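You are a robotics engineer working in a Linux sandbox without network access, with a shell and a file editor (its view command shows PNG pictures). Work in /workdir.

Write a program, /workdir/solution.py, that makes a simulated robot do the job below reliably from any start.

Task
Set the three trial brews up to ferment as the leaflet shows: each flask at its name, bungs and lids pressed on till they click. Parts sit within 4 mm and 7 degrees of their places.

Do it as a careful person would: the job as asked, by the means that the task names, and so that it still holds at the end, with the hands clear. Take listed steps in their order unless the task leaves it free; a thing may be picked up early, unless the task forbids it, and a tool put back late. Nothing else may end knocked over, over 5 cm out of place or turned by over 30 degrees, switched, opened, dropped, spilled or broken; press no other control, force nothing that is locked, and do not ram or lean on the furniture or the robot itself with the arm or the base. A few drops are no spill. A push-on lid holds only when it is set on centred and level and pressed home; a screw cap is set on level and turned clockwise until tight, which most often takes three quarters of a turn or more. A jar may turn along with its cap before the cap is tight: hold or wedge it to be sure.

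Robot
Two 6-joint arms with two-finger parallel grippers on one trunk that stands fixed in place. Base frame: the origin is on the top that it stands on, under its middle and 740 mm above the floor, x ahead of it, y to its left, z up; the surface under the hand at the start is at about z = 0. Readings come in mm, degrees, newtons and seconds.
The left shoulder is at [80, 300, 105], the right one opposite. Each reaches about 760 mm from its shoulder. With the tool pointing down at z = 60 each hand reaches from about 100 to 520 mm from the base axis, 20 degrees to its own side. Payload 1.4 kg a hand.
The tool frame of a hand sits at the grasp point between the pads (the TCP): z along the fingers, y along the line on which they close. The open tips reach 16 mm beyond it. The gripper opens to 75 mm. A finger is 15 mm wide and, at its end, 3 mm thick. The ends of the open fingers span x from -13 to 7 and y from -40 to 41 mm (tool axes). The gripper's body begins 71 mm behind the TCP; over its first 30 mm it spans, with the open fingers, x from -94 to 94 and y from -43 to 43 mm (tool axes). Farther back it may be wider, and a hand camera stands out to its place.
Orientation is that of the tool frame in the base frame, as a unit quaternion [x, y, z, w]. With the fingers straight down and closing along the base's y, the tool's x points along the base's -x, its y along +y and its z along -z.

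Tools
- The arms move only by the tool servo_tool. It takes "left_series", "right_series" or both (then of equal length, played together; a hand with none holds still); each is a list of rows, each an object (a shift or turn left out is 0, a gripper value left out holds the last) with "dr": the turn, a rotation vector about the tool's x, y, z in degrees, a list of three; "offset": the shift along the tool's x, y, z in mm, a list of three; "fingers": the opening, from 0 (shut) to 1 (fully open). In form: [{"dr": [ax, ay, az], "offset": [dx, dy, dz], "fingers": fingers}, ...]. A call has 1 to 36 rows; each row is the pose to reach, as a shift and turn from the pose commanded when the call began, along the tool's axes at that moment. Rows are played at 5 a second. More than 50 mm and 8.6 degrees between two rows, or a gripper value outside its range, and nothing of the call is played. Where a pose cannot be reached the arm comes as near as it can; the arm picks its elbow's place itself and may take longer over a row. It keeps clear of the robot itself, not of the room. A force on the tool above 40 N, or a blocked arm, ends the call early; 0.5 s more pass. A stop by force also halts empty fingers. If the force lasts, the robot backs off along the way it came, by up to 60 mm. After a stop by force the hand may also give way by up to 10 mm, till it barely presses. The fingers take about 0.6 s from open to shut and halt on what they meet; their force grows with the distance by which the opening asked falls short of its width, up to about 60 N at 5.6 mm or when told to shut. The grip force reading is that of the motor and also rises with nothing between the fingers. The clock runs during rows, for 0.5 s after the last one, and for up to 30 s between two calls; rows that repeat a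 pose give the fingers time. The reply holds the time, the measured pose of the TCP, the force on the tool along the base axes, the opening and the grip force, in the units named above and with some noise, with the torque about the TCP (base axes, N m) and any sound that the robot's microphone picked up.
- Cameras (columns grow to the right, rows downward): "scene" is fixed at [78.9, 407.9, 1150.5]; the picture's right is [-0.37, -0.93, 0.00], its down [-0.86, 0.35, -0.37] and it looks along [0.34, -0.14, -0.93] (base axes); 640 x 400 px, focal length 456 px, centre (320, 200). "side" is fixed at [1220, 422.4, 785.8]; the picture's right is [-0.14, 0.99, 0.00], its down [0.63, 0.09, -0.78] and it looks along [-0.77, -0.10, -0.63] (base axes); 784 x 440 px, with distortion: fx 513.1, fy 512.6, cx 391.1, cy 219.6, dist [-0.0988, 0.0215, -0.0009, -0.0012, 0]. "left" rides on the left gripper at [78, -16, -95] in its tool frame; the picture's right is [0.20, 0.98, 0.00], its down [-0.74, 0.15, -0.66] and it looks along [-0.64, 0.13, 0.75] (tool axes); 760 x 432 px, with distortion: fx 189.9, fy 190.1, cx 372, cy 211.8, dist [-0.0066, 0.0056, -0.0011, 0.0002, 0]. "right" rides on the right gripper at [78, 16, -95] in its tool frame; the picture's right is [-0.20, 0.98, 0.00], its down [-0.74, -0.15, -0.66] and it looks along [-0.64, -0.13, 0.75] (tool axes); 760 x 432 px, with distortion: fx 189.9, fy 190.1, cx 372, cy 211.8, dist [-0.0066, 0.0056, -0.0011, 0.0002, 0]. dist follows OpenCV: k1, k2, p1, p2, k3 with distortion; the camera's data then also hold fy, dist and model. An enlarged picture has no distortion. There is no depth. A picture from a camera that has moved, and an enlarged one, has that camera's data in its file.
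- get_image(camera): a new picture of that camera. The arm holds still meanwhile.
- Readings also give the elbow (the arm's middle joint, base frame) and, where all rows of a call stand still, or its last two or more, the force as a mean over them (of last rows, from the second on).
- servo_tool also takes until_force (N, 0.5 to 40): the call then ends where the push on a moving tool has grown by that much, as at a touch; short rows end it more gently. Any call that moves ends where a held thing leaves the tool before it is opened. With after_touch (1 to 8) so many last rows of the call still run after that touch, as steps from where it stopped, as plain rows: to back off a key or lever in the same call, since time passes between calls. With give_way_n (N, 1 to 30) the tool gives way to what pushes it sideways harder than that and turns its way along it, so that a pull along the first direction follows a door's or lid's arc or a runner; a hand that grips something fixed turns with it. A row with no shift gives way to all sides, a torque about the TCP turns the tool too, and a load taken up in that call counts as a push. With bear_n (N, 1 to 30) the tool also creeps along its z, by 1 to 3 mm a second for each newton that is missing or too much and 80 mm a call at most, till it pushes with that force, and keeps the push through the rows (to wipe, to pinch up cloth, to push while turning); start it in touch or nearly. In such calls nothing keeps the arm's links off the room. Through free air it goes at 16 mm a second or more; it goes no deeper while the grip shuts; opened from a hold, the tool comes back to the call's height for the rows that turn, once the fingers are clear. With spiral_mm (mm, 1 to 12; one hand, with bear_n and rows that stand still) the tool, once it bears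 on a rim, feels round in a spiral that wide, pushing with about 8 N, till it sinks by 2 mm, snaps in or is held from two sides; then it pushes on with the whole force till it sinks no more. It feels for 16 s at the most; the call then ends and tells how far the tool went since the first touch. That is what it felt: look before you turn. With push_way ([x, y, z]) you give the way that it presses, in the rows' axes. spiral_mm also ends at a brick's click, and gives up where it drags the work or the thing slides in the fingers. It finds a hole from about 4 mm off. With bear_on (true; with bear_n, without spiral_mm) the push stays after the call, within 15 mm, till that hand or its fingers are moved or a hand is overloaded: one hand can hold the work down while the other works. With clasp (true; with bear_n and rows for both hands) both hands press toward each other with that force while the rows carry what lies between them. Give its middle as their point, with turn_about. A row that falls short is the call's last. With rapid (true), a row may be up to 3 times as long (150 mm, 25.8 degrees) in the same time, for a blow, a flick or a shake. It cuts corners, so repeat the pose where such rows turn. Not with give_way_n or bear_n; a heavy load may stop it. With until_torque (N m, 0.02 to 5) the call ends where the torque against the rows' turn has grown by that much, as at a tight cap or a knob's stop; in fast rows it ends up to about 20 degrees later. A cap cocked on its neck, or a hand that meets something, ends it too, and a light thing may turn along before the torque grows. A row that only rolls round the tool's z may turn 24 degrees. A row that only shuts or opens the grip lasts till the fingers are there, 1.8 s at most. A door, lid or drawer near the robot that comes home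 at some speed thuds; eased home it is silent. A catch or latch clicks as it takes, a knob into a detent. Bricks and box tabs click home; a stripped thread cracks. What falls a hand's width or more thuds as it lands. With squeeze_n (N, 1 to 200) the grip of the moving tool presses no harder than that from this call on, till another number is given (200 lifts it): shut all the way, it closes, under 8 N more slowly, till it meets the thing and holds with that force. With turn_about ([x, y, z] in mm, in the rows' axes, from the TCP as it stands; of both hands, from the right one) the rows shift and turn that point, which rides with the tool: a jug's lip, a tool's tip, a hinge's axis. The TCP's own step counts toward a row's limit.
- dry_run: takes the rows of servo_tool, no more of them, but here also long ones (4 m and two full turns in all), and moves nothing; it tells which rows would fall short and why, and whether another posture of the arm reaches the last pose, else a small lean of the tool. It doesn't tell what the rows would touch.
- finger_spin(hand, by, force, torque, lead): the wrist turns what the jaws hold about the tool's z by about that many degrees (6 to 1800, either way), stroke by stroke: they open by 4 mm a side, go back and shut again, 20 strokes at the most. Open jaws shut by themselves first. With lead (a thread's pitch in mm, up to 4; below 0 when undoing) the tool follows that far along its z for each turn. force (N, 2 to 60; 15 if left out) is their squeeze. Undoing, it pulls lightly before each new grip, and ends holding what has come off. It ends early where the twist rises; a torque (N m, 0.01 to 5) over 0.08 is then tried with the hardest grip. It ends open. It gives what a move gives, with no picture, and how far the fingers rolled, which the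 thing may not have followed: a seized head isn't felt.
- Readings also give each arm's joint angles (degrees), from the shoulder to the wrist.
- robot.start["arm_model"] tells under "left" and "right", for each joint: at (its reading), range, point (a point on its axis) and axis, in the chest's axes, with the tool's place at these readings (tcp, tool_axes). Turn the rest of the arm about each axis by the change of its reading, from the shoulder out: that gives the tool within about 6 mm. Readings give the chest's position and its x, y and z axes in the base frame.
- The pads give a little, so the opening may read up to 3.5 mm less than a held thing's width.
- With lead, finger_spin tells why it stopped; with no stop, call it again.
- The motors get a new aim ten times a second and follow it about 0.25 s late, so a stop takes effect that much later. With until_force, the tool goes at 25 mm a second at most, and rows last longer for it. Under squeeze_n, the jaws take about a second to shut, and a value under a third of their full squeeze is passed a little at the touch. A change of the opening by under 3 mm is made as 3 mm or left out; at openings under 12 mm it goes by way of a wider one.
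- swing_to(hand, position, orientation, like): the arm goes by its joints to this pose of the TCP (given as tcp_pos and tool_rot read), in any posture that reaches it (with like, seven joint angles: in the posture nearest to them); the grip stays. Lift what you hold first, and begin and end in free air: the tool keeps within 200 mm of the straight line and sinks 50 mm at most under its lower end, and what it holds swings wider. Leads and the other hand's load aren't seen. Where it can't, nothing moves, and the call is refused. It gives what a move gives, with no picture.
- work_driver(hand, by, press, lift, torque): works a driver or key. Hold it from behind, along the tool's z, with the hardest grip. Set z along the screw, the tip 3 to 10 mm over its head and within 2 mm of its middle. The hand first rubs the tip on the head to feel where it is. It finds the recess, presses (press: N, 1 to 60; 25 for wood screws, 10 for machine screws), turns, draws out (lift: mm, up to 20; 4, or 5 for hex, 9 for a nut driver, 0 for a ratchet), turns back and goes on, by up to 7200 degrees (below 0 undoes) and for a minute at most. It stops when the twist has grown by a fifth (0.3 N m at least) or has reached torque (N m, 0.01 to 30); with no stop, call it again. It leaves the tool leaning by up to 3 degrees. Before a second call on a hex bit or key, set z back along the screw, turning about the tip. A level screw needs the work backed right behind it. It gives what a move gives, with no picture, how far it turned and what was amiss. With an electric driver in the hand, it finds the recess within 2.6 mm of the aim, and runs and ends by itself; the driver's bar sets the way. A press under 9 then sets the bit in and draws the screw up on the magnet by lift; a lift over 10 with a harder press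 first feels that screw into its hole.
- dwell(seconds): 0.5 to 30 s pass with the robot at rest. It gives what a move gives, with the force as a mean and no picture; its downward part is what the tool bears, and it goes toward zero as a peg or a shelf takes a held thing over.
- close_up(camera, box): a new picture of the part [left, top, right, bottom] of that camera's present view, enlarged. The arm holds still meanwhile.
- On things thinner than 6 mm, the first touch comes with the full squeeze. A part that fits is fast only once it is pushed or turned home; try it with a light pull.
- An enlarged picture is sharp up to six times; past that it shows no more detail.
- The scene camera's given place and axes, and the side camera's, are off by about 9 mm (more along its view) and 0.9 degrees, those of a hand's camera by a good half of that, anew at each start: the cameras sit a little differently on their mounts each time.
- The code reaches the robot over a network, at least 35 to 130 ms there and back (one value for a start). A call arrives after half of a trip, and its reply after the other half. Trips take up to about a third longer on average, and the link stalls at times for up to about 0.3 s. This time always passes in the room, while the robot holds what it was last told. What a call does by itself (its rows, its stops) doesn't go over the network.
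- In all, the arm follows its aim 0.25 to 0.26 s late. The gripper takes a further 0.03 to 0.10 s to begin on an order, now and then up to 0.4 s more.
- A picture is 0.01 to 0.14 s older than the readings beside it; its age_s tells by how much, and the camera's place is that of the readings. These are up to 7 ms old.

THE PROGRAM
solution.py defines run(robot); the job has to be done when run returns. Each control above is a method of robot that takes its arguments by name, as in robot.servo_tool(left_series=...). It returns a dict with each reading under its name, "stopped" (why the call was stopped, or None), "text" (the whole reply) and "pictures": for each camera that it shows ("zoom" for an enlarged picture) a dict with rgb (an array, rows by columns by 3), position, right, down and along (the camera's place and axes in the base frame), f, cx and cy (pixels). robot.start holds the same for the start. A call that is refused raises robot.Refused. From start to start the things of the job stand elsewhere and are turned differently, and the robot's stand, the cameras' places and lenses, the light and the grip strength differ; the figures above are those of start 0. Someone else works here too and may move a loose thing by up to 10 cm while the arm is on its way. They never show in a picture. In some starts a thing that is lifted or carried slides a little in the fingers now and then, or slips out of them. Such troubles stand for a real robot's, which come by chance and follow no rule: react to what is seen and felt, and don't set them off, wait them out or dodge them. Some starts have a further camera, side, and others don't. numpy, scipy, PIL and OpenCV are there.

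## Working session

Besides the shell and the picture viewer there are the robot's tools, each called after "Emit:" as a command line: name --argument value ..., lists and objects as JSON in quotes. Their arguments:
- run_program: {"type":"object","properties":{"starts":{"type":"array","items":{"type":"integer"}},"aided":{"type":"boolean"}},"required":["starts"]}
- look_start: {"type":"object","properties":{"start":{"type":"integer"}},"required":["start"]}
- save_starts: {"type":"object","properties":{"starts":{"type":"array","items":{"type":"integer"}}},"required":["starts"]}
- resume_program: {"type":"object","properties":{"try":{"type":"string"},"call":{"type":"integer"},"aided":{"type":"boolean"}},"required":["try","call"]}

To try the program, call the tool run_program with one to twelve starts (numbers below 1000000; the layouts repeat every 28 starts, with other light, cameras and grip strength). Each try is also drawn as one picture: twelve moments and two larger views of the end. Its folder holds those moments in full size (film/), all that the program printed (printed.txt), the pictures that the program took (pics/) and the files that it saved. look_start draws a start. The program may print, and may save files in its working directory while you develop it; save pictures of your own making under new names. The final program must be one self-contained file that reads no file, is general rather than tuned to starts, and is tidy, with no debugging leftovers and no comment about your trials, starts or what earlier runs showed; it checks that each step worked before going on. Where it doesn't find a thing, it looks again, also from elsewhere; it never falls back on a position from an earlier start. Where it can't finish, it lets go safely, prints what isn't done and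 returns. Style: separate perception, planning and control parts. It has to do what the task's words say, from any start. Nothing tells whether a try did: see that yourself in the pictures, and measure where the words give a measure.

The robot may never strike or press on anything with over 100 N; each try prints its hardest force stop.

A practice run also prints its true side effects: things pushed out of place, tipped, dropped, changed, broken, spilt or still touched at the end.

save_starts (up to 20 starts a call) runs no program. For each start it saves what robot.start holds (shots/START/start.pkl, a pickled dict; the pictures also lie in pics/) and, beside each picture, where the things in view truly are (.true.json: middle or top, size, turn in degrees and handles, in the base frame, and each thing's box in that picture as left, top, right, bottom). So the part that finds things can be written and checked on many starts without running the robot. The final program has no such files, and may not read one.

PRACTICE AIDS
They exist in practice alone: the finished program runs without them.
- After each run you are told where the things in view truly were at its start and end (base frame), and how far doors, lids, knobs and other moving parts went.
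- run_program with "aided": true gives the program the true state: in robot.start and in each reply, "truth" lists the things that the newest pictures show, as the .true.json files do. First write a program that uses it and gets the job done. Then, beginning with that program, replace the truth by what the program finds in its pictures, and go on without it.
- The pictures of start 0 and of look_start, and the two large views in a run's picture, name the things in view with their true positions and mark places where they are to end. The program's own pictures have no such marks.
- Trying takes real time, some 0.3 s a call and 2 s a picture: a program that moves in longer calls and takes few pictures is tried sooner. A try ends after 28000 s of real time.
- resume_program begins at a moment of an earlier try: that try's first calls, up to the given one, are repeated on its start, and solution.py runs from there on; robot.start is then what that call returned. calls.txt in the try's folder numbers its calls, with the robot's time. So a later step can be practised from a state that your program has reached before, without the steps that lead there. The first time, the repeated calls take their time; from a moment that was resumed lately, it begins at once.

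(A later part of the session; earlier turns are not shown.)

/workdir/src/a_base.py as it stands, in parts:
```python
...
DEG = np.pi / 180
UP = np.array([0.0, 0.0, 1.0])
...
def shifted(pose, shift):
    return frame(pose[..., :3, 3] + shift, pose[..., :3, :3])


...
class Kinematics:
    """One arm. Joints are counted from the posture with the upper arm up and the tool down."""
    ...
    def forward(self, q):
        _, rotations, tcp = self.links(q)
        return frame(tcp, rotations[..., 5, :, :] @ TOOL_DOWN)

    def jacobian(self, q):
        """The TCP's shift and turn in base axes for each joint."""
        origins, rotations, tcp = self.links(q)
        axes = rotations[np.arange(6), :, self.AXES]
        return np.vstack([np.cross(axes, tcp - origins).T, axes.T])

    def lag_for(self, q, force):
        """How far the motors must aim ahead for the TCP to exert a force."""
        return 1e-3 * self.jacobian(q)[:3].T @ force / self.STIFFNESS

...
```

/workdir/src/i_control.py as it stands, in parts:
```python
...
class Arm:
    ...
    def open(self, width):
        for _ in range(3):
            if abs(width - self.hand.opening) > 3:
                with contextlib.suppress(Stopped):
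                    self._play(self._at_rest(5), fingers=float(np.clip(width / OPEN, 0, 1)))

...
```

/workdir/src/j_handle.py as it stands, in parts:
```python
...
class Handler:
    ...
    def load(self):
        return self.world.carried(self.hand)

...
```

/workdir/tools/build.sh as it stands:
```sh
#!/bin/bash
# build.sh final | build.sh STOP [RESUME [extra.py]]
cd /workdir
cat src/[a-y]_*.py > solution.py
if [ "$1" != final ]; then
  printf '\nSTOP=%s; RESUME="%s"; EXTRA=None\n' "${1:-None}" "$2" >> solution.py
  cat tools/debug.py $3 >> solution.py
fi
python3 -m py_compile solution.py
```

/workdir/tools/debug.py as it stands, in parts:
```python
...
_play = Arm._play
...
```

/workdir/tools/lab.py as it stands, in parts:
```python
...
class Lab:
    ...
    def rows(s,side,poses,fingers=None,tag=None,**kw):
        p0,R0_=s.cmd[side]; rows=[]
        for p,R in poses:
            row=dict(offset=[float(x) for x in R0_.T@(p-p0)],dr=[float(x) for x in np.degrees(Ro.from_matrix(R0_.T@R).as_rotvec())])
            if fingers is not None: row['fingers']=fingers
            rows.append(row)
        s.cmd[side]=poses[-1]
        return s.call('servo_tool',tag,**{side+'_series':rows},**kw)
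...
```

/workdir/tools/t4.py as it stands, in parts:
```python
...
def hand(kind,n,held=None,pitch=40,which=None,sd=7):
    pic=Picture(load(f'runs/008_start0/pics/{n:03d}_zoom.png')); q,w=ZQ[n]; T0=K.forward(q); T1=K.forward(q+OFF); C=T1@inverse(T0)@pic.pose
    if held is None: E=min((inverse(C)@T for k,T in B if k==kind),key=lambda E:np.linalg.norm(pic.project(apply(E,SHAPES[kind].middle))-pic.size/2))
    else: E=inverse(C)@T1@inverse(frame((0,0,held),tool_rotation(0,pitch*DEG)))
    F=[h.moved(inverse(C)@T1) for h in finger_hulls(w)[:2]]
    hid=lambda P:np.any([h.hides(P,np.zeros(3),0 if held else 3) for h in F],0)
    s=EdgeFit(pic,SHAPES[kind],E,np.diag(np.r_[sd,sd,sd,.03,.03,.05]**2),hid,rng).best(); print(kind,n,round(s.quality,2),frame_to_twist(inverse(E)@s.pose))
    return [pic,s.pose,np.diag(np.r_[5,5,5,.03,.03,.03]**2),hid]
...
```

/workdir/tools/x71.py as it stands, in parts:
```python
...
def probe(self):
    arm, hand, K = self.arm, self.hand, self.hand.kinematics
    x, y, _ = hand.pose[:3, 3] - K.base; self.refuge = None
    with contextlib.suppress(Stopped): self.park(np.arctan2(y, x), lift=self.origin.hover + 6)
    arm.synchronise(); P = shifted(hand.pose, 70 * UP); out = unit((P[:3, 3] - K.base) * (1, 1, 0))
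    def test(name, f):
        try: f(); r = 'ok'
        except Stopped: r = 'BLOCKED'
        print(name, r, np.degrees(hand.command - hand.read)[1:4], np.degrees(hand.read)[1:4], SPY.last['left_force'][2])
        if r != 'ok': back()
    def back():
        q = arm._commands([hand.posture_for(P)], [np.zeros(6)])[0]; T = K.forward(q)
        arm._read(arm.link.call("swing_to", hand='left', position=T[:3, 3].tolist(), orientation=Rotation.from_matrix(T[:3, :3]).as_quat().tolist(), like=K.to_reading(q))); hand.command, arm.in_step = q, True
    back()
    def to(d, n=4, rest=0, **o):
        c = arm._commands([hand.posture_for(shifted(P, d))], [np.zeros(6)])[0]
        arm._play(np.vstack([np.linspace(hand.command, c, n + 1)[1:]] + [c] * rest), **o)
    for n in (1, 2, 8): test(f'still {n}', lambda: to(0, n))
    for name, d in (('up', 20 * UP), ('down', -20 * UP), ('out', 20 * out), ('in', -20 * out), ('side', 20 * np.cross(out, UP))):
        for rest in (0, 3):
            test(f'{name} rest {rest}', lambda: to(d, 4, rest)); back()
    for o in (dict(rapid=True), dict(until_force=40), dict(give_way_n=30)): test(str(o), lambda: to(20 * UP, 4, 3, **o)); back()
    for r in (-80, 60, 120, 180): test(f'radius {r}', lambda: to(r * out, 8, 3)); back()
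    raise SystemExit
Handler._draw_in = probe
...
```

Emit:
resume_program --try "runs/058_start41" --call 87 --aided true

```text
start 41: the program ran to its end; ended at 189 s after 71 calls; force stops 0; side effects: tb flask is still touched; picture: runs/063_start41/film.png
truly, at the start (base frame, mm): flask stand middle [430.0, 235.0, 12.0], turned -129.0 degrees; cider flask middle [606.0, 445.0, 78.0], turned -112.0 degrees; plum wine flask middle [742.0, 345.0, 78.0], turned -118.0 degrees; ginger beer flask middle [707.0, 526.0, 78.0], turned -114.0 degrees; catch jar middle [615.0, 213.0, 58.0], turned -152.0 degrees; airlock cup middle [458.0, -28.0, 52.0], turned -141.0 degrees; airlock float middle [123.0, 164.0, 15.0], turned -164.0 degrees; airlock cup middle [404.0, -72.0, 52.0], turned -141.0 degrees; airlock float middle [238.0, 60.0, 15.0], turned -101.0 degrees; blow-off tube middle [375.0, -156.0, 88.0], turned 129.0 degrees; bored bung middle [359.0, 5.0, 14.0], turned -132.0 degrees; bored bung middle [221.0, -55.0, 14.0], turned -145.0 degrees; bored bung middle [233.0, -142.0, 14.0], turned -136.0 degrees; airlock lid middle [181.0, 42.0, 6.0], turned -135.0 degrees; airlock lid middle [135.0, -161.0, 6.0], turned -166.0 degrees; airlock holder middle [400.0, -75.0, 35.0], turned -141.0 degrees
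truly, at the end (base frame, mm): flask stand middle [430.0, 235.0, 12.0], turned -129.0 degrees; cider flask middle [603.0, 435.0, 78.0], turned -110.0 degrees; plum wine flask middle [742.0, 345.0, 78.0], turned -118.0 degrees; ginger beer flask middle [492.0, 455.0, 207.0], turned -86.0 degrees; catch jar middle [336.0, 111.0, 66.0], turned 177.0 degrees; airlock cup middle [458.0, -28.0, 52.0], turned -141.0 degrees; airlock float middle [123.0, 164.0, 15.0], turned -164.0 degrees; airlock cup middle [404.0, -72.0, 52.0], turned -141.0 degrees; airlock float middle [238.0, 60.0, 15.0], turned -101.0 degrees; blow-off tube middle [375.0, -156.0, 88.0], turned 129.0 degrees; bored bung middle [359.0, 5.0, 14.0], turned -132.0 degrees; bored bung middle [221.0, -55.0, 14.0], turned -145.0 degrees; bored bung middle [233.0, -142.0, 14.0], turned -136.0 degrees; airlock lid middle [181.0, 42.0, 6.0], turned -135.0 degrees; airlock lid middle [135.0, -161.0, 6.0], turned -166.0 degrees; airlock holder middle [400.0, -75.0, 35.0], turned -141.0 degrees
still 1 BLOCKED [0. 0. 0.] [ -7.2  16.7 -74.7] -4.0
still 2 BLOCKED [0. 0. 0.] [ -6.5  17.  -72.7] -4.4
still 8 BLOCKED [0. 0. 0.] [ -6.6  16.9 -73.2] -3.8
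up rest 0 BLOCKED [0. 0. 0.] [ -6.5  12.4 -69.7] -4.0
up rest 3 BLOCKED [0. 0. 0.] [ -6.3  11.6 -69. ] -4.7
down rest 0 BLOCKED [0. 0. 0.] [ -6.9  20.  -76. ] -3.9
down rest 3 BLOCKED [0. 0. 0.] [ -7.2  20.4 -76.1] -3.9
out rest 0 ok [-1.3 -2.8 -6.3] [ -5.   12.3 -79.5] -9.2
out rest 3 ok [-1.3 -2.7 -6.5] [ -5.   12.1 -79.4] -8.1
in rest 0 BLOCKED [0. 0. 0.] [-10.9  19.1 -72.3] -4.1
in rest 3 BLOCKED [0. 0. 0.] [-11.1  19.2 -71.9] -4.4
side rest 0 ok [-1.2 -2.5 -6.4] [ -9.1  15.5 -78.8] -8.7
side rest 3 BLOCKED [0. 0. 0.] [ -8.1  16.8 -72.6] -3.5
{'rapid': True} BLOCKED [0. 0. 0.] [ -6.8  11.8 -68.7] -4.1
{'until_force': 40} BLOCKED [0. 0. 0.] [ -6.5  12.  -69.5] -4.6
{'give_way_n': 30} BLOCKED [0. 0. 0.] [ -6.4  11.9 -69.3] -4.8
radius -80 BLOCKED [0. 0. 0.] [-24.5  27.7 -67.5] -4.0
radius 60 ok [-0.9 -2.6 -6.9] [  3.    3.5 -79.1] -7.4
radius 120 ok [-0.9 -2.7 -5.7] [ 16.4 -12.8 -77.6] -7.2
radius 180 ok [-2.  -3.1 -5.9] [ 33.5 -36.4 -69.7] -11.4
CI -119,3,-8 PL -242,167,-8 GI -274,-97,120/t4 WA 1,-1,0 TUBE 230,197,-54/t1
placed 0 calls 158 sim 189 real 99 wait 96 ['104 park: stopped in row 23 (left hand): the arm was blocked; the commanded pose']
```

```bash
cd /workdir; python3 - <<'EOF'
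s = open('tools/x71.py').read(); a = s.index("    for n in (1, 2, 8)"); b = s.index("    raise SystemExit")
open('tools/x72.py', 'w').write(s[:a] + '''    rng = np.random.default_rng(1); D = []; P0 = shifted(P, 50 * UP)
    for r in (0, -70, 90, 200):
        P = shifted(P0, r * out); back()
        for k in range(22):
            before = hand.read.copy(); lag = K.lag_for(before, arm.push) + np.r_[0, rng.uniform(-.6, .6, 3), 0, 0] * DEG
            try: arm._play(np.array([before + lag] * 2)); ok = 1
            except Stopped: ok = 0
            D.append((ok, before, lag, hand.read.copy(), SPY.last['left_force'], SPY.last['left_ft_torque']))
            if not ok or np.linalg.norm((hand.pose - P)[:3, 3]) > 25: back()
    pickle.dump(D, open('blocked.pkl', 'wb'))
''' + s[b:])
EOF
tools/build.sh 2 /workdir/runs/058_start41/ck_87.pkl tools/x72.py
```

```text
(no output)
```

Emit:
resume_program --try "runs/058_start41" --call 87 --aided true

```text
start 41: the program ran to its end; ended at 240 s after 130 calls; force stops 0; side effects: tb flask is still touched; picture: runs/064_start41/film.png
truly, at the start (base frame, mm): flask stand middle [430.0, 235.0, 12.0], turned -129.0 degrees; cider flask middle [606.0, 445.0, 78.0], turned -112.0 degrees; plum wine flask middle [742.0, 345.0, 78.0], turned -118.0 degrees; ginger beer flask middle [707.0, 526.0, 78.0], turned -114.0 degrees; catch jar middle [615.0, 213.0, 58.0], turned -152.0 degrees; airlock cup middle [458.0, -28.0, 52.0], turned -141.0 degrees; airlock float middle [123.0, 164.0, 15.0], turned -164.0 degrees; airlock cup middle [404.0, -72.0, 52.0], turned -141.0 degrees; airlock float middle [238.0, 60.0, 15.0], turned -101.0 degrees; blow-off tube middle [375.0, -156.0, 88.0], turned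 129.0 degrees; bored bung middle [359.0, 5.0, 14.0], turned -132.0 degrees; bored bung middle [221.0, -55.0, 14.0], turned -145.0 degrees; bored bung middle [233.0, -142.0, 14.0], turned -136.0 degrees; airlock lid middle [181.0, 42.0, 6.0], turned -135.0 degrees; airlock lid middle [135.0, -161.0, 6.0], turned -166.0 degrees; airlock holder middle [400.0, -75.0, 35.0], turned -141.0 degrees
truly, at the end (base frame, mm): flask stand middle [430.0, 235.0, 12.0], turned -129.0 degrees; cider flask middle [607.0, 444.0, 78.0], turned -112.0 degrees; plum wine flask middle [742.0, 345.0, 78.0], turned -118.0 degrees; ginger beer flask middle [569.0, 481.0, 208.0], turned -86.0 degrees; catch jar middle [336.0, 111.0, 66.0], turned 177.0 degrees; airlock cup middle [458.0, -28.0, 52.0], turned -141.0 degrees; airlock float middle [123.0, 164.0, 15.0], turned -164.0 degrees; airlock cup middle [404.0, -72.0, 52.0], turned -141.0 degrees; airlock float middle [238.0, 60.0, 15.0], turned -101.0 degrees; blow-off tube middle [375.0, -156.0, 88.0], turned 129.0 degrees; bored bung middle [359.0, 5.0, 14.0], turned -132.0 degrees; bored bung middle [221.0, -55.0, 14.0], turned -145.0 degrees; bored bung middle [233.0, -142.0, 14.0], turned -136.0 degrees; airlock lid middle [181.0, 42.0, 6.0], turned -135.0 degrees; airlock lid middle [135.0, -161.0, 6.0], turned -166.0 degrees; airlock holder middle [400.0, -75.0, 35.0], turned -141.0 degrees
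  r = _umath_linalg.det(a, signature=signature)
numpy.linalg.LinAlgError: SVD did not converge
CI -129,0,-8 PL -242,167,-8 GI -343,-54,122/t5 WA 1,-1,0 TUBE 230,197,-54/t1
placed 0 calls 217 sim 240 real 158 wait 155 ['104 park: stopped in row 21 (left hand): the arm was blocked; the commanded pose']
```

```bash
cd /workdir; cat > tools/t71.py <<'EOF'
import sys,glob,pickle
exec(open('/workdir/src/a_base.py').read())
np.set_printoptions(precision=1, suppress=True, linewidth=200)
K=Kinematics('left'); rows=[]
for ok,q,lag,after,F,T in pickle.load(open(sys.argv[1],'rb')):
    if ok: lag=q+lag-after; q=after
    J=K.jacobian(q); J[:3]*=1e-3; W=np.linalg.solve(J.T,K.STIFFNESS*lag)
    d=np.linalg.norm((K.forward(q+lag)-K.forward(q))[:3,3])
    rows.append((round(np.hypot(*(K.forward(q)[:2,3]-K.base[:2]))/60),ok,np.linalg.norm(W[:3]),d,np.degrees(lag[1:4]),np.degrees(lag[1:4].sum()),np.hypot(W[0],W[1]),W[2],F[2] if ok else ''))
for r in sorted(rows,key=lambda r:(r[0],r[3])): print(r[0],'ok ' if r[1] else 'BLK','%.1f %.0f'%r[2:4],r[4],'%.1f %.1f %.1f'%r[5:8],r[8])
EOF
python3 tools/t71.py runs/064_start41/blocked.pkl
```

```text
Traceback (most recent call last):
  File "/workdir/tools/t71.py", line 5, in <module>
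    for ok,q,lag,after,F,T in pickle.load(open(sys.argv[1],'rb')):
                                          ~~~~^^^^^^^^^^^^^^^^^^
FileNotFoundError: [Errno 2] No such file or directory: 'runs/064_start41/blocked.pkl'
```

```bash
cd /workdir; sed -i 's/for r in (0, -70, 90, 200)/for r in (0, -70, 90)/' tools/x72.py; tools/build.sh 2 /workdir/runs/058_start41/ck_87.pkl tools/x72.py
```

```text
(no output)
```

Emit:
resume_program --try "runs/058_start41" --call 87

```text
start 41: the program ran to its end; ended at 246 s after 133 calls; force stops 0; side effects: tb flask is still touched; picture: runs/065_start41/film.png
truly, at the start (base frame, mm): flask stand middle [430.0, 235.0, 12.0], turned -129.0 degrees; cider flask middle [606.0, 445.0, 78.0], turned -112.0 degrees; plum wine flask middle [742.0, 345.0, 78.0], turned -118.0 degrees; ginger beer flask middle [707.0, 526.0, 78.0], turned -114.0 degrees; catch jar middle [615.0, 213.0, 58.0], turned -152.0 degrees; airlock cup middle [458.0, -28.0, 52.0], turned -141.0 degrees; airlock float middle [123.0, 164.0, 15.0], turned -164.0 degrees; airlock cup middle [404.0, -72.0, 52.0], turned -141.0 degrees; airlock float middle [238.0, 60.0, 15.0], turned -101.0 degrees; blow-off tube middle [375.0, -156.0, 88.0], turned 129.0 degrees; bored bung middle [359.0, 5.0, 14.0], turned -132.0 degrees; bored bung middle [221.0, -55.0, 14.0], turned -145.0 degrees; bored bung middle [233.0, -142.0, 14.0], turned -136.0 degrees; airlock lid middle [181.0, 42.0, 6.0], turned -135.0 degrees; airlock lid middle [135.0, -161.0, 6.0], turned -166.0 degrees; airlock holder middle [400.0, -75.0, 35.0], turned -141.0 degrees
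truly, at the end (base frame, mm): flask stand middle [430.0, 235.0, 12.0], turned -129.0 degrees; cider flask middle [606.0, 445.0, 78.0], turned -112.0 degrees; plum wine flask middle [742.0, 345.0, 78.0], turned -118.0 degrees; ginger beer flask middle [566.0, 478.0, 216.0], turned -86.0 degrees; catch jar middle [336.0, 111.0, 66.0], turned 177.0 degrees; airlock cup middle [458.0, -28.0, 52.0], turned -141.0 degrees; airlock float middle [123.0, 164.0, 15.0], turned -164.0 degrees; airlock cup middle [404.0, -72.0, 52.0], turned -141.0 degrees; airlock float middle [238.0, 60.0, 15.0], turned -101.0 degrees; blow-off tube middle [375.0, -156.0, 88.0], turned 129.0 degrees; bored bung middle [359.0, 5.0, 14.0], turned -132.0 degrees; bored bung middle [221.0, -55.0, 14.0], turned -145.0 degrees; bored bung middle [233.0, -142.0, 14.0], turned -136.0 degrees; airlock lid middle [181.0, 42.0, 6.0], turned -135.0 degrees; airlock lid middle [135.0, -161.0, 6.0], turned -166.0 degrees; airlock holder middle [400.0, -75.0, 35.0], turned -141.0 degrees
placed 0 calls 220 sim 246 real 143 wait 140 ['102 park: stopped in row 21 (left hand): the arm was blocked; the commanded pose']
```

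```bash
cd /workdir; python3 tools/t71.py runs/065_start41/blocked.pkl
```

```text
6 ok  7.1 43 [-0.8 -1.7 -6.3] -8.7 2.9 6.5 -5.8
6 ok  6.2 45 [-1.2 -1.7 -5.9] -8.8 0.7 6.2 -5.7
6 ok  8.2 46 [-0.9 -1.9 -6.3] -9.1 3.0 7.7 -6.5
6 BLK 4.8 47 [-1.2 -1.6 -6.9] -9.6 0.8 4.7 
6 ok  7.8 48 [-1.  -1.9 -6.7] -9.6 2.6 7.4 -5.7
6 ok  13.0 49 [-0.7 -2.4 -6.3] -9.4 5.4 11.8 -6.2
6 BLK 4.1 49 [-1.5 -1.6 -6.9] -10.0 1.1 4.0 
6 BLK 4.9 50 [-2.  -1.6 -6.3] -9.9 3.6 3.3 
6 BLK 4.5 50 [-1.8 -1.6 -6.6] -10.0 2.2 3.9 
6 BLK 3.5 51 [-1.7 -1.5 -7.2] -10.4 2.4 2.5 
6 ok  12.7 51 [-1.  -2.5 -6.3] -9.8 4.5 11.9 -7.9
6 ok  12.3 52 [-0.9 -2.4 -6.7] -10.0 4.7 11.4 -8.2
6 BLK 4.4 52 [-1.9 -1.6 -6.9] -10.5 2.8 3.5 
6 BLK 4.7 52 [-1.6 -1.7 -7.2] -10.5 1.0 4.6 
6 ok  11.2 52 [-1.1 -2.4 -6.5] -10.1 3.3 10.8 -7.2
6 BLK 5.7 52 [-1.6 -1.9 -7. ] -10.5 0.6 5.6 
6 ok  10.3 53 [-1.1 -2.3 -6.8] -10.3 3.0 9.8 -8.0
6 BLK 6.8 53 [-1.7 -2.  -6.7] -10.4 0.4 6.8 
6 BLK 7.1 54 [-1.9 -2.1 -6.5] -10.6 1.7 6.9 
6 BLK 5.9 54 [-1.8 -1.9 -7. ] -10.8 1.5 5.8 
6 BLK 6.7 56 [-2.  -2.1 -6.9] -11.0 2.0 6.4 
6 BLK 7.2 57 [-1.9 -2.1 -7.1] -11.1 1.2 7.1 
7 ok  8.8 48 [-0.9 -1.9 -6.4] -9.2 4.5 7.6 -7.1
7 BLK 3.0 48 [-1.3 -1.4 -6.8] -9.5 0.2 3.0 
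7 BLK 5.6 49 [-1.4 -1.7 -6.3] -9.4 1.1 5.5 
7 ok  6.3 50 [-1.5 -1.8 -6.2] -9.5 1.6 6.1 -8.1
7 BLK 3.0 50 [-1.5 -1.4 -7.1] -9.9 0.5 2.9 
7 ok  8.1 51 [-1.6 -2.  -5.9] -9.5 1.7 7.9 -6.4
7 ok  11.6 51 [-1.1 -2.3 -6.4] -9.7 5.2 10.4 -5.6
7 ok  6.5 52 [-1.4 -1.8 -6.7] -10.0 1.5 6.3 -6.8
7 ok  10.7 53 [-1.3 -2.3 -6.3] -9.9 4.4 9.8 -7.2
7 BLK 2.6 53 [-1.7 -1.3 -7.5] -10.4 2.2 1.3 
7 BLK 4.6 53 [-2.1 -1.4 -6.6] -10.2 4.0 2.4 
7 BLK 5.9 54 [-2.  -1.8 -6.2] -10.0 1.3 5.7 
7 BLK 8.3 54 [-1.6 -2.1 -6.4] -10.1 1.9 8.1 
7 BLK 5.2 55 [-2.2 -1.6 -6.4] -10.2 3.5 3.9 
7 ok  5.1 56 [-2.3 -1.6 -6.6] -10.5 3.7 3.5 -8.7
7 BLK 4.9 56 [-2.3 -1.5 -6.8] -10.6 4.3 2.4 
7 ok  10.1 57 [-1.7 -2.4 -6.6] -10.6 2.7 9.7 -7.0
7 BLK 7.3 58 [-2.1 -2.1 -6.5] -10.7 0.5 7.3 
7 BLK 5.4 58 [-2.3 -1.8 -6.8] -10.9 3.0 4.4 
7 BLK 8.8 59 [-1.8 -2.3 -7. ] -11.0 1.7 8.6 
7 BLK 8.9 59 [-2.1 -2.3 -6.4] -10.8 0.4 8.9 
7 BLK 9.6 60 [-2.  -2.4 -6.6] -11.0 1.3 9.6 
9 BLK 4.4 51 [-1.5 -1.5 -6.6] -9.6 1.0 4.3 
9 BLK 5.8 54 [-1.8 -1.7 -6.4] -9.8 1.1 5.7 
9 BLK 8.7 55 [-1.7 -1.9 -6.2] -9.8 3.6 7.9 
9 BLK 3.5 55 [-1.9 -1.4 -6.6] -10.0 2.0 2.9 
9 BLK 11.1 55 [-1.5 -2.1 -6.4] -10.0 5.8 9.4 
9 BLK 4.5 56 [-2.1 -1.2 -7. ] -10.4 4.4 0.7 
9 BLK 4.1 56 [-1.9 -1.6 -6.7] -10.2 0.9 4.0 
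9 BLK 6.6 57 [-2.4 -1.2 -6.5] -10.1 6.6 0.3 
9 ok  10.8 57 [-1.5 -2.1 -6.7] -10.3 5.6 9.3 -8.8
9 BLK 8.5 57 [-1.5 -1.9 -7. ] -10.5 4.2 7.4 
9 BLK 3.7 58 [-2.1 -1.5 -7. ] -10.6 2.6 2.6 
9 BLK 11.9 58 [-1.7 -2.3 -6.5] -10.4 6.0 10.4 
9 BLK 5.8 59 [-1.8 -1.8 -7.2] -10.7 1.6 5.6 
9 BLK 6.8 59 [-1.8 -1.9 -7.1] -10.8 2.2 6.5 
9 BLK 4.4 60 [-2.2 -1.6 -6.9] -10.8 2.3 3.8 
9 BLK 4.1 61 [-2.2 -1.5 -7.3] -11.1 3.5 2.2 
9 ok  9.7 61 [-2.2 -2.2 -6. ] -10.5 2.6 9.3 -10.8
9 BLK 13.3 61 [-1.6 -2.4 -7. ] -11.0 7.3 11.1 
9 BLK 6.8 62 [-2.1 -2.  -6.8] -10.9 0.8 6.7 
9 BLK 4.9 63 [-2.2 -1.8 -7.4] -11.4 1.0 4.8 
9 BLK 8.4 65 [-2.1 -2.2 -7.3] -11.5 2.4 8.1 
9 BLK 5.8 65 [-2.5 -1.9 -7.1] -11.5 1.3 5.7 
```

```bash
cd /workdir; grep -c '!!' runs/065_start41/log.txt; grep -c 'lead from' runs/065_start41/log.txt; awk '{d=$2-t; t=$2; if ($4=="swing_to") printf "%s:%.1f ", $1, d}' runs/063_start41/calls.txt; echo;  awk '{d=$2-t; t=$2; if ($4=="swing_to") printf "%s:%.1f ", $1, d}' runs/058_start29/calls.txt; grep -n "swing" tools/e*.py tools/x*.py | cut -c1-80
```

```text
48
48
7:0.8 12:0.8 105:0.8 106:1.0 108:0.8 110:0.9 112:0.8 114:0.8 115:0.8 117:0.9 118:0.8 120:0.8 121:0.8 123:0.9 124:0.7 126:0.9 128:0.8 130:0.8 131:0.8 133:0.9 134:0.8 136:0.9 138:0.9 139:0.8 141:0.8 142:0.8 144:1.0 145:0.8 147:0.9 148:0.8 150:0.9 151:0.8 153:1.0 155:1.1 157:1.3 
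7:0.7 12:0.8 tools/e1.py:3:    r=L.swing('left',[380,330,300],tool(10,60)); print(r['text']);
tools/e2.py:4:    L.swing('left',[230,560,200],tool(57,25))
tools/e4.py:9:        L.swing('left',[380,400,250] if pi==0 else p,tool(20,40) i
tools/x71.py:14:        arm._read(arm.link.call("swing_to", hand='left', positio
tools/x72.py:14:        arm._read(arm.link.call("swing_to", hand='left', positio
```

```bash
cd /workdir; n=$(grep -n -m1 FAIL runs/058_start34/log.txt | cut -d: -f1); sed -n "$((n-22)),$((n+22))p" runs/058_start34/log.txt | cut -c1-170; tail -5 runs/058_start34/printed.txt | cut -c1-300; grep -l "left the" runs/*/log.txt
```

```text
  [55] round left pl gi wa 
  [56] left water 78/78 at [632.9 234.7  -0.3] tilt 0.1
  [57] glide miss [-1.  -0.5 -2.7] z 115.4
  [58] come_in miss [-1.3  0.8 -3.3] z 104.4
  [59] left water 80/79 at [632.7 234.3  -0.3] tilt 0.1
  [60] come_in miss [ 0.4  1.1 -0.5] z 107.2
  [61] left water 81/80 at [632.7 234.   -0.3] tilt 0.1
  [62] come_in miss [-2.1 -1.  -1.2] z 106.5
  [63] left water 77/76 at [632.7 234.   -0.3] tilt 0.1
  [64] come_in miss [0.5 0.5 0.7] z 108.4
  [65] left water 80/80 at [632.8 234.   -0.3] tilt 0.2
  [66] shut 51.0 34.7
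  [67] left water 80/80 at [84.3 -0.7 67.5] tilt 0.8 w 51.0
  [68] glide miss [-2.1  1.1 -7.2] z 130.5
  [69] left water 76/75 at [84.1 -0.7 67.5] tilt 1.0 w 51.0
  [70] glide miss [-2.1  0.6 -3.1] z 144.5
  [71] left water 72/72 at [84.2 -0.8 67.5] tilt 0.7 w 51.0
 [71 t64] put L on stand
  leaving 0.77 h-39/p50
  [72] round scene st tu pl ci gi 
  !! 73 ['stopped in row 9 (left hand): the held thing left the tool; the commanded pose is now the measured one']
  true []
  FAIL put stopped in row 9 (left hand): the held thing left the tool; the commanded pose is now the measured one
[73 t68] recover stopped in row 9 (left hand): the held thing left the tool; the commanded pose is now the measured one
 [74 t69] find water
  [76] fit water [585. 282.] (0.13, 123)
  [77] fit water [568. 314.] (0.08, 125)
  [78] fit water [614. 303.] (0.09, 126)
  again scene water False [532.9 146.9]
  [80] fit water [513. 153.] (0.15, 127)
  [81] fit water [535. 179.] (0.17, 127)
  [82] fit water [788. 677.] (0.23, 96)
  [83] fit water [827. 740.] (0.24, 94)
  again right water False [532.9 146.9]
  again left water False [532.9 146.9]
  [86] fit water [615. 228.] (0.24, 119)
  again side water False [532.9 146.9]
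  [86 t69] park L 1.22
  [87 t76] park R -0.52
  [90] fit water [583. 287.] (0.11, 124)
  [91] fit water [614. 303.] (0.08, 125)
  again scene water False [532.9 146.9]
  [93] fit water [887. 594.] (0.36, 117)
  [94] fit water [921. 623.] (0.37, 114)
  [95] fit water [786. 712.] (0.31, 128)
survey 50 shift [-4. 15.] []
Stopped, because the water can't be found. Not in place: water (water), ginger (ginger), plum (plum), cider (cider), bung (ginger), bung (plum), bung (cider), cup (plum), cup (cider), float (plum), float (cider), lid (plum), lid (cider), tube (ginger).
CI -168,-26,-8 PL -294,205,-8 GI -491,106,-8 WA -302,157,-40/t89 TUBE 191,210,-54/t1
placed 0 calls 505 sim 276 real 1102 wait 1058 ['73 put: stopped in row 9 (left hand): the held thing left the tool; the comman', "145 find: the water can't be found", "164 take: the water isn't where it was", "237 find: the water can't be found", "253 take: the water isn't where it was", "321 find:
runs/058_start34/log.txt
```

View /workdir/runs/058_start34/film.png

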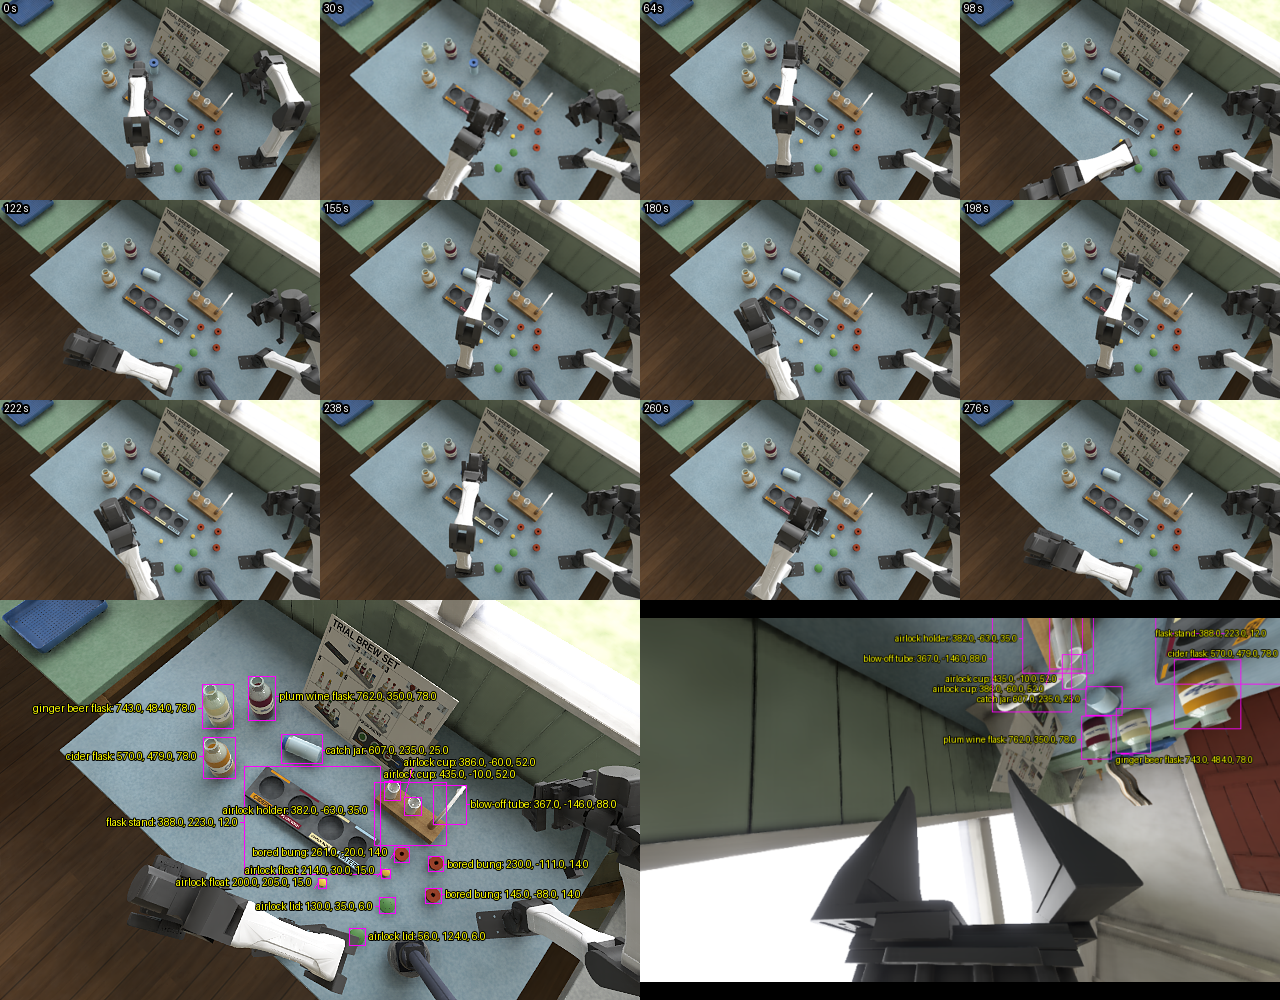

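```bash
cd /workdir; show(){ n=$(grep -n -m1 "$2" runs/058_start$1/log.txt | cut -d: -f1); sed -n "$((n-$3)),$((n+$4))p" runs/058_start$1/log.txt | grep -v "round\| miss " | cut -c1-125; echo ----; }; show 44 "FAIL confirm" 26 14; show 29 "FAIL confirm" 16 4; show 29 "FAIL confirm the tube" 22 3; show 43 "FAIL confirm the tube" 16 3
```

```text
  [671] left cup 71/71, lid 70/71 off [ 1.2  0.8 16.7] tilt [-0.  -0.1] w 40.3
  [673] left cup 69/68, lid 71/71 off [ 0.4  1.7 12.5] tilt [ 0.  -0.2] w 40.3
  [675] left cup 70/72, lid 69/68 off [-0.3  0.8 16. ] tilt [ 0.2 -0. ] w 40.3
  [675 t785] _lower L on cup h-2/p35
   [677] left cup 66/64, lid 72/73 off [0.2 0.6 7.5] tilt [ 0.1 -0.2] w 40.3
   [679] left cup 69/61, lid 72/72 off [1.4 0.3 0.8] tilt [-0.2 -0.1] w 40.3
   [680] bear -6.3 [463.6 296.9 249.8] F [-1.9, 0.8, 4.8]
   [681] left cup 69/65, lid 71/72 off [1.6 0.1 0.6] tilt [-0.2 -0.2] w 40.3
  [681 t790] _fasten L on cup 
   [682] bear -8.4 [463.8 296.6 249.4] F [-1.2, -0.3, 7.4]
   [683] left cup 69/65, lid 71/72 off [1.9 0.1 0.4] tilt [-0.2 -0.1] w 40.3
   [684] bear -14.7 [463.4 295.3 250.9] F [-1.7, 0.4, 13.4]
   [685] left cup 69/62, lid 71/73 off [1.6 0.  0.5] tilt [ 0.1 -0.2] w 40.3
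   !! 686 ['heard: snap']
   [686] bear -19.9 [464.3 298.7 249.5] F [-2.3, 0.3, 18.5]
   [687] left cup 69/68, lid 70/70 off [ 1.9  0.3 -0.3] tilt [ 0.2 -0.1] w 40.3
  [687 t795] _let_go L on cup h-2/p35
   [688] bear 0.0 [464.8 296.  247.5] F [-2.8, -0.2, -3.0]
  true [('stand', [436, 269, 12], -133, 0), ('flask', [466, 294, 86], -175, 0), ('k cup', [466, 294, 195], -8, 0), ('float', 
 [689 t798] confirm L lid on cup
  [691] left cup 57/66, lid 78/78 at [-3.1  0.1 79.5] tilt 1.1
  FAIL confirm the lid doesn't sit as it should
[691 t801] recover the lid doesn't sit as it should
[691 t801] place lid:ci
 chose None 0.9 [136.6 184.8]
 [691 t801] park R 1.22
 [691 t801] take L lid h-10/p10
  [697] left lid 80/80 at [136.6 184.3  -0.8] tilt 0.1
  [700] left lid 68/68 at [136.9 184.1  -0.7] tilt 0.1
  [701] shut 40.7 31.8
  [702] left lid 68/69 at [ 2.9  0.  19.3] tilt 0.4 w 40.7
----
   [774] left cup 59/62, lid 72/72 off [2.7 0.3 0.8] tilt [ 0.3 -0.2] w 40.6
  [774 t889] _fasten L on cup 
   [775] bear -8.4 [224.4 358.5 249. ] F [1.1, 0.3, 8.3]
   [776] left cup 59/59, lid 72/72 off [2.6 0.4 0.8] tilt [0.4 0.1] w 40.6
   [777] bear -14.7 [223.  357.  248.2] F [-0.1, -0.1, 12.3]
   [778] left cup 56/65, lid 73/73 off [-5.5 -0.8  5.6] tilt [-0.4  0.1] w 40.6
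   !! 779 ['heard: snap']
   [780] bear -19.9 [228.3 361.4 250. ] F [-1.5, -2.2, 17.5]
   [781] left cup 64/65, lid 79/79 off [-0.6  0.3  1.8] tilt [3.9 0.6] w 40.6
  [781 t896] _let_go L on cup h25/p45
   [782] bear 0.0 [228.6 359.8 250.7] F [-1.0, 0.4, 1.5]
  true [('stand', [235, 326, 12], -88, 0), ('flask', [240, 365, 86], -118, 0), ('k cup', [240, 365, 195], -27, 0), ('float', 
 [783 t899] confirm L lid on cup
  [785] left cup NO 38/42, lid 73/74 at [-1.6 -4.7 74.9] tilt 0.2
  [786] side cup 83/85 at [ 0.1 -0.3  5.6] tilt 0.5
  FAIL confirm the lid doesn't sit as it should
[786 t902] recover the lid doesn't sit as it should
[786 t902] place lid:ci
 chose ('lid', 'cider') 0.91 [ 95.6 -54.2]
 [786 t902] park R 1.22
----
  [959] right bung 79/78, water 84/84, tube 64/65 off [ 0.2 -0.6 68.6] [ 0.2 -0.1 68.6] tilt [ 0.  -0.1] w 7.7
  [959 t1102] _lower R on bung h92/p61
   [961] right bung 81/81, water 85/85, tube 60/59 off [-1.   0.  55.4] [-1.3 -0.2 55.7] tilt [0.2 0.1] w 7.7
   [963] right bung 81/81, water 85/86, tube 57/57 off [-0.8  0.3 44.7] [-1.7  0.5 45.5] tilt [ 0.5 -0.2] w 7.7
   [965] right bung 85/85, water 83/82, tube 59/59 off [ 1.4 -0.4 34.5] [ 1.3  0.1 34.6] tilt [ 0.1 -0.3] w 7.7
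   [967] right bung 87/87, water 85/85, tube 60/59 off [ 2.6 -0.4 21.9] [ 3.  -0.4 21.5] tilt [-0.2  0. ] w 7.7
   [969] right bung 83/82, water 79/80, tube 59/59 off [ 3.2 -0.6 14.2] [ 4.  -1.2 13.3] tilt [-0.5  0.3] w 7.7
   [971] right bung 81/81, water 78/78, tube 65/64 off [ 3.3 -0.9  3.3] [ 4.3 -1.9  2.3] tilt [-0.6  0.6] w 7.7
   [972] bear -2.0 [229.9 208.2 223.9] F [-3.8, -4.2, -1.8]
   [973] right bung 83/83, water 80/80, tube 69/68 off [ 2.8 -0.6  0.3] [ 2.8 -0.6  0.3] tilt [0.  0.2] w 7.7
  [973 t1117] _let_go R on bung h92/p61
   [974] bear 0.0 [227.7 209.1 224. ] F [0.1, 0.9, 0.1]
  true [('h jar', [247, 170, 66], -131, 0)]
 [975 t1121] confirm R tube on bung
  [977] right bung 80/80, water 81/81, tube 50/51 at [  6.5  84.9 -89. ] tilt 0.5
  FAIL confirm the tube doesn't sit as it should
[977 t1124] recover the tube doesn't sit as it should
[977 t1124] place tube:gi
 chose ('tube', 'ginger') 0.95 [230.3 169.9]
----
   [837] left bung 87/87, water 86/88, tube 56/56 off [ 1.2  1.  32.7] [ 1.2  1.1 32.7] tilt [ 0.  -0.3] w 8.0
   [839] left bung 94/92, water 85/86, tube 59/58 off [ 3.9  1.6 20.3] [ 4.2  2.4 19.9] tilt [-0.2 -0.3] w 8.0
   [841] left bung 92/92, water 88/88, tube 64/64 off [ 3.4  0.2 11.8] [ 3.5  0.2 11.7] tilt [-0.1  0.2] w 8.0
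   [843] left bung 93/93, water 89/89, tube 69/68 off [ 3.2 -0.  -0.6] [ 3.3 -0.2 -0.7] tilt [-0.   0.2] w 8.0
   [844] bear -2.0 [349.4 158.7 221.3] F [1.9, 0.5, 0.9]
   [845] left bung 92/92, water 90/90, tube 66/67 off [ 3.   0.3 -1.6] [ 3.4  0.7 -2. ] tilt [-0.2 -0.1] w 8.0
  [845 t1061] _let_go L on bung h47/p46
   [846] bear 0.0 [349.1 159.6 220.5] F [1.7, -1.1, 0.3]
  true [('h jar', [315, 112, 66], -166, 0), (' tube', [348, 148, 141], -132, 3)]
 [847 t1065] confirm L tube on bung
  [849] left bung 82/81, water 87/88, tube 75/75 at [ -5.5  81.  -92.6] tilt 2.2
  FAIL confirm the tube doesn't sit as it should
[849 t1068] recover the tube doesn't sit as it should
[849 t1068] place tube:gi
 chose ('tube', 'ginger') 1.0 [329.  128.4]
----
```

```bash
cd /workdir; awk '/^\[691 t801\] place/{b=1} b' runs/058_start44/log.txt | grep -v "round\| miss " | cut -c1-125 | sed -n '9,78p'
```

```text
  [704] left lid 61/61 at [ 2.9  0.  19.4] tilt 0.4 w 40.7
 [704 t818] put L on bench
  leaving 0.85 h-67/p10
  [710] left lid 67/67 off [-0.6  2.  34. ] tilt [-0.1  0.1] w 40.7
  [712] left lid 65/65 off [-2.1  2.8 12.5] tilt [ 0.4 -0.2] w 40.7
  [712 t826] _lower L on bench h-67/p10
   [714] left lid 63/63 off [-1.1  1.   5.3] tilt [-0.1  0. ] w 40.7
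   [716] left lid 65/65 off [-0.7  0.9  0.1] tilt [-0.2  0. ] w 40.7
   [717] bear -2.0 [190.8 -43.1  18.4] F [-0.6, -0.4, 0.3]
   [718] left lid 64/65 off [-2.3  2.8 -0.8] tilt [0.1 0. ] w 40.7
  [718 t831] _let_go L on bench h-67/p10
   [719] bear 0.0 [191.1 -43.4  18.7] F [0.0, -0.2, 0.0]
  true [('k lid', [192, -46, 6], 143, 0)]
 [720 t835] confirm L lid on bench
  [722] left lid 84/84 at [191.8 -42.7  -2.3] tilt 0.2
== checkpoint 722 placed 12 real 1645 wait 1572
[722 t838] place lid:ci
 chose ('lid', 'cider') 0.71 [191.7 -42.7]
 [722 t838] park R 1.22
 [723 t840] take L lid h-67/p45
  [729] left lid 74/74 at [191.4 -43.6  -1. ] tilt 0.2
  [732] left lid 61/61 at [191.4 -43.6  -0.9] tilt 0.2
  [734] left lid 61/61 at [191.4 -43.6  -0.9] tilt 0.3
  [736] left lid 63/63 at [191.5 -43.6  -0.9] tilt 0.4
  [737] shut 40.7 33.3
  [738] left lid 62/64 at [ 8.5  0.2 15.6] tilt 0.8 w 40.7
  [740] left lid 72/75 at [ 8.5  0.2 15.5] tilt 0.5 w 40.7
 [740 t859] put L on cup
  leaving 0.83 h5/p44
  [746] left cup NO 8/12, lid 60/62 off [ 0.1  0.1 31.1] tilt [-0.4 -0.5] w 40.7
  true [('flask', [538, 372, 86], -174, 0), (' bung', [538, 372, 161], -84, 0), ('k lid', [536, 371, 266], -144, 1)]
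  FAIL put the cup isn't where it was
 [746 t867] recover the cup isn't where it was
  [746 t867] find cup
   [748] fit stand [433. 273.] (0.25, 135)
   [748] fit stand [433. 273.] (0.63, 138)
   again scene stand True [437.4 272.3]
   again scene cup False [541.5 373.1]
   [750] fit stand [507. 330.] (0.07, 240)
   [750] fit stand [507. 330.] (0.08, 250)
   [751] fit stand [729. 300.] (0.08, 130)
   [751] fit stand [729. 300.] (0.21, 85)
   [752] fit stand [656. -47.] (0.14, 190)
   [752] fit stand [656. -47.] (0.11, 140)
   [753] fit stand [627. 630.] (0.1, 252)
   [753] fit stand [627. 630.] (0.09, 252)
   again right stand False [437.4 272.3]
   again right cup False [541.5 373.1]
   [755] fit stand [595. 377.] (0.07, 71)
   [755] fit stand [595. 377.] (0.04, 61)
   [756] fit stand [864. 335.] (0.06, 162)
   [756] fit stand [864. 335.] (0.06, 155)
   [757] fit stand [1082.  260.] (0.05, 107)
   [757] fit stand [1082.  260.] (0.03, 101)
   [758] fit stand [1031.  588.] (0.12, 229)
   [758] fit stand [1031.  588.] (0.12, 238)
   again left stand False [437.4 272.3]
   again left cup False [541.5 373.1]
   [760] fit stand [539. 260.] (0.09, 201)
   [760] fit stand [539. 260.] (0.11, 232)
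   [761] fit stand [363. 378.] (0.04, 199)
   [761] fit stand [363. 378.] (0.05, 196)
   [762] fit stand [329. 116.] (0.08, 196)
   [762] fit stand [329. 116.] (0.04, 207)
   [763] fit stand [767. 416.] (0.09, 136)
   [763] fit stand [767. 416.] (0.14, 148)
   again side stand False [437.4 272.3]
   again side cup False [541.5 373.1]
   [763 t867] park L 1.22
   [764 t876] park R -0.52
```

```bash
cd /workdir; show(){ n=$(grep -n -m1 "$2" runs/058_start$1/log.txt | cut -d: -f1); sed -n "$((n-$3)),$((n+$4))p" runs/058_start$1/log.txt | grep -v "round\| miss " | cut -c1-125; echo ----; }; show 38 "FAIL .*lid isn" 42 30
```

```text
  [694] shut 40.8 31.1
  [695] left lid 70/68 at [ 9.5  0.5 16.3] tilt 0.8 w 40.8
  [697] left lid 67/68 at [ 9.6  0.4 16.1] tilt 0.3 w 40.8
 [697 t830] put L on holder
  leaving 0.96 h-44/p39
  [703] scene holder 53/54 off [ 1.  -0.2 19.8] tilt [0.3 0.3] w 40.8
  [704] side holder 56/58, lid 51/51 off [-1.  -2.2 19.1] tilt [-0.1 -1.2] w 40.8
  [705] left holder 66/66, lid 71/69 off [-1.5 -1.2 19.7] tilt [0.3 0. ] w 40.8
  [707] left holder 66/66, lid 69/70 off [-2.1 -0.7 12.7] tilt [0.4 0.3] w 40.8
  [707 t841] _lower L on holder h-44/p39
   [709] left holder 64/64, lid 65/67 off [-0.5  0.1  7.5] tilt [-0.2  0.1] w 40.8
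   [711] left holder 62/62, lid 58/58 off [-0.2  0.3  0.9] tilt [-0.4  0.1] w 40.8
   [712] bear -2.0 [359.4 -58.2  49.8] F [1.2, -1.0, 1.0]
   [713] left holder 63/62, lid 59/61 off [-1.6  0.6  0.1] tilt [-0.1 -0.2] w 40.8
  [713 t846] _let_go L on holder h-44/p39
   [714] bear 0.0 [360.8 -57.1  49.6] F [1.2, -1.3, -0.5]
  true [('k lid', [377, -66, 38], 11, 0)]
 [715 t850] confirm L lid on holder
  [717] left holder 72/72, lid 59/58 at [-40.5   0.5  30.4] tilt 0.6
== checkpoint 717 placed 12 real 1775 wait 1702
[717 t852] place lid:ci
 chose ('lid', 'cider') 1.06 [361.3 -59. ]
 [717 t852] park R 1.22
 [717 t852] take L lid h-45/p50
  [722] left lid 63/66 at [-40.5   0.   31.1] tilt 0.6
  [725] left lid NO 34/12 at [-40.5   0.   31.1] tilt 0.6
  [726] scene lid 80/78 at [-41.4  -2.4  31.2] tilt 1.0
  [727] shut 41.1 30.8
  [728] left lid NO -/- at [10.9  0.  13.7] tilt 1.1 w 41.1
  FAIL take the lid isn't where it was
[729 t864] recover the lid isn't where it was
 [730 t867] find lid
  [732] fit holder [346. -88.] (0.44, 105)
  [732] fit holder [346. -88.] (0.52, 106)
  again scene holder True [346.5 -97. ]
  [733] scene lid 65/71 at [-40.2  -2.6  31.2] tilt 1.0
[733 t867] place lid:ci
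 chose ('lid', 'cider') 1.07 [359.  -58.7]
 [733 t867] park R 1.22
 [733 t867] take L lid h-52/p50
  [738] left lid 63/65 at [-39.9  -2.2  31.8] tilt 0.6
  [741] left lid NO 23/21 at [-39.9  -2.2  31.8] tilt 0.6
  [742] scene lid 79/81 at [-40.   -2.5  31.8] tilt 0.4
  [743] shut 40.8 31.2
  [744] left lid NO -/- at [10.8  1.6 14.4] tilt 0.5 w 40.8
  FAIL take the lid isn't where it was
[745 t879] recover the lid isn't where it was
 [746 t882] find lid
  [748] fit holder [349. -91.] (0.49, 91)
  [748] fit holder [349. -91.] (0.51, 105)
  again scene holder True [346.8 -96.9]
  [749] scene lid 64/68 at [-39.5  -2.7  32.3] tilt 1.0
[749 t882] place lid:ci
----
```

```bash
cd /workdir; awk '/place cup/{b=1} b' runs/058_start44/log.txt | grep -n "true\|place \|FAIL\|!!\|float seen\|round scene\|take \|put " | cut -c1-210 | head -48; cat tools/t37.py
```

```text
1:[456 t498] place cup:pl cup:ci
4: [456 t498] take L cup h-109/p35
5:  [458] round scene st ho tu gi 
22: [476 t522] put L on bung
24:  [477] round scene st ho tu ci gi 
57:  true [('flask', [466, 294, 86], -175, 0), ('k cup', [467, 294, 195], -9, 0), (' bung', [466, 294, 161], 5, 0)]
62:[511 t564] place cup:ci
65: [511 t564] take L cup h-42/p45
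66:  [512] round scene st ho tu ci 
85: [532 t588] put L on bung
87:  [533] round scene st tu ci gi 
108:  true [('flask', [538, 370, 86], -177, 0), ('k cup', [538, 370, 195], -68, 0), (' bung', [538, 370, 161], -87, 0)]
113:[556 t616] place float:pl float:ci
116: [556 t616] take L float h-65/p40
117:  [558] round scene st ho tu gi 
134: [576 t642] put L on cup
136:  [577] round scene st ho tu ci gi 
152:  true [('flask', [466, 294, 86], -175, 0), ('k cup', [466, 294, 195], -8, 0), ('float', [466, 293, 203], -88, 0), (' bung', [466, 294, 161], 5, 0)]
157: float seen True
159:[597 t669] place float:ci
162: [597 t669] take L float h-83/p50
163:  [598] round scene st ho tu ci gi 
176: [612 t691] put L on cup
178:  [613] round scene st ho tu ci gi 
195:  true [('flask', [538, 370, 86], -177, 0), ('k cup', [539, 371, 195], -68, 2), ('float', [541, 371, 203], -23, 2), (' bung', [538, 370, 161], -87, 0)]
197:  !! 633 ['heard: thud']
201: float seen None
204: float seen None
207: float seen None
210: float seen None
212:[641 t737] place lid:pl lid:ci
215: [641 t737] take L lid h-125/p35
216:  [643] round scene st ho tu ci gi 
231: [660 t766] put L on cup
233:  [661] round scene st ho tu ci gi 
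258:   !! 686 ['heard: snap']
263:  true [('stand', [436, 269, 12], -133, 0), ('flask', [466, 294, 86], -175, 0), ('k cup', [466, 294, 195], -8, 0), ('float', [463, 294, 203], -89, 2), (' bung', [466, 294, 161], 5, 0), ('k lid', [466, 294, 
267:  FAIL confirm the lid doesn't sit as it should
269:[691 t801] place lid:ci
272: [691 t801] take L lid h-10/p10
273:  [692] round scene st ho tu ci 
284: [704 t818] put L on bench
286:  [705] round scene st ho tu ci gi 
301:  true [('k lid', [192, -46, 6], 143, 0)]
306:[722 t838] place lid:ci
309: [723 t840] take L lid h-67/p45
310:  [724] round scene st ho tu ci gi 
325: [740 t859] put L on cup
exec(open('tools/dev.py').read())
import os
run=sys.argv[1]; side=sys.argv[2]
job=checkpoint(sorted(glob.glob(run+'/ck_*.pkl'))[0]); ims=[]
for n in map(int,sys.argv[3:]):
    pic,m,f=pic_of(run,n,job,side); ims.append(np.clip(pic.rgb,0,255).astype(np.uint8)[::-1,::-1])
ims=[cv2.resize(i,None,fx=min(420/i.shape[1],330/i.shape[0]),fy=min(420/i.shape[1],330/i.shape[0]),interpolation=cv2.INTER_AREA) for i in ims]
grid(ims,3,'/tmp/m.png')
```

```bash
cd /workdir; python3 tools/t37.py 058_start38 left 722 725 728 738 741 744; ls runs/058_start38/pics | wc -l
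```

```text
900Traceback (most recent call last):
  File "/workdir/tools/t37.py", line 4, in <module>
    job=checkpoint(sorted(glob.glob(run+'/ck_*.pkl'))[0]); ims=[]
                   ~~~~~~~~~~~~~~~~~~~~~~~~~~~~~~~~~~^^^
IndexError: list index out of range
```

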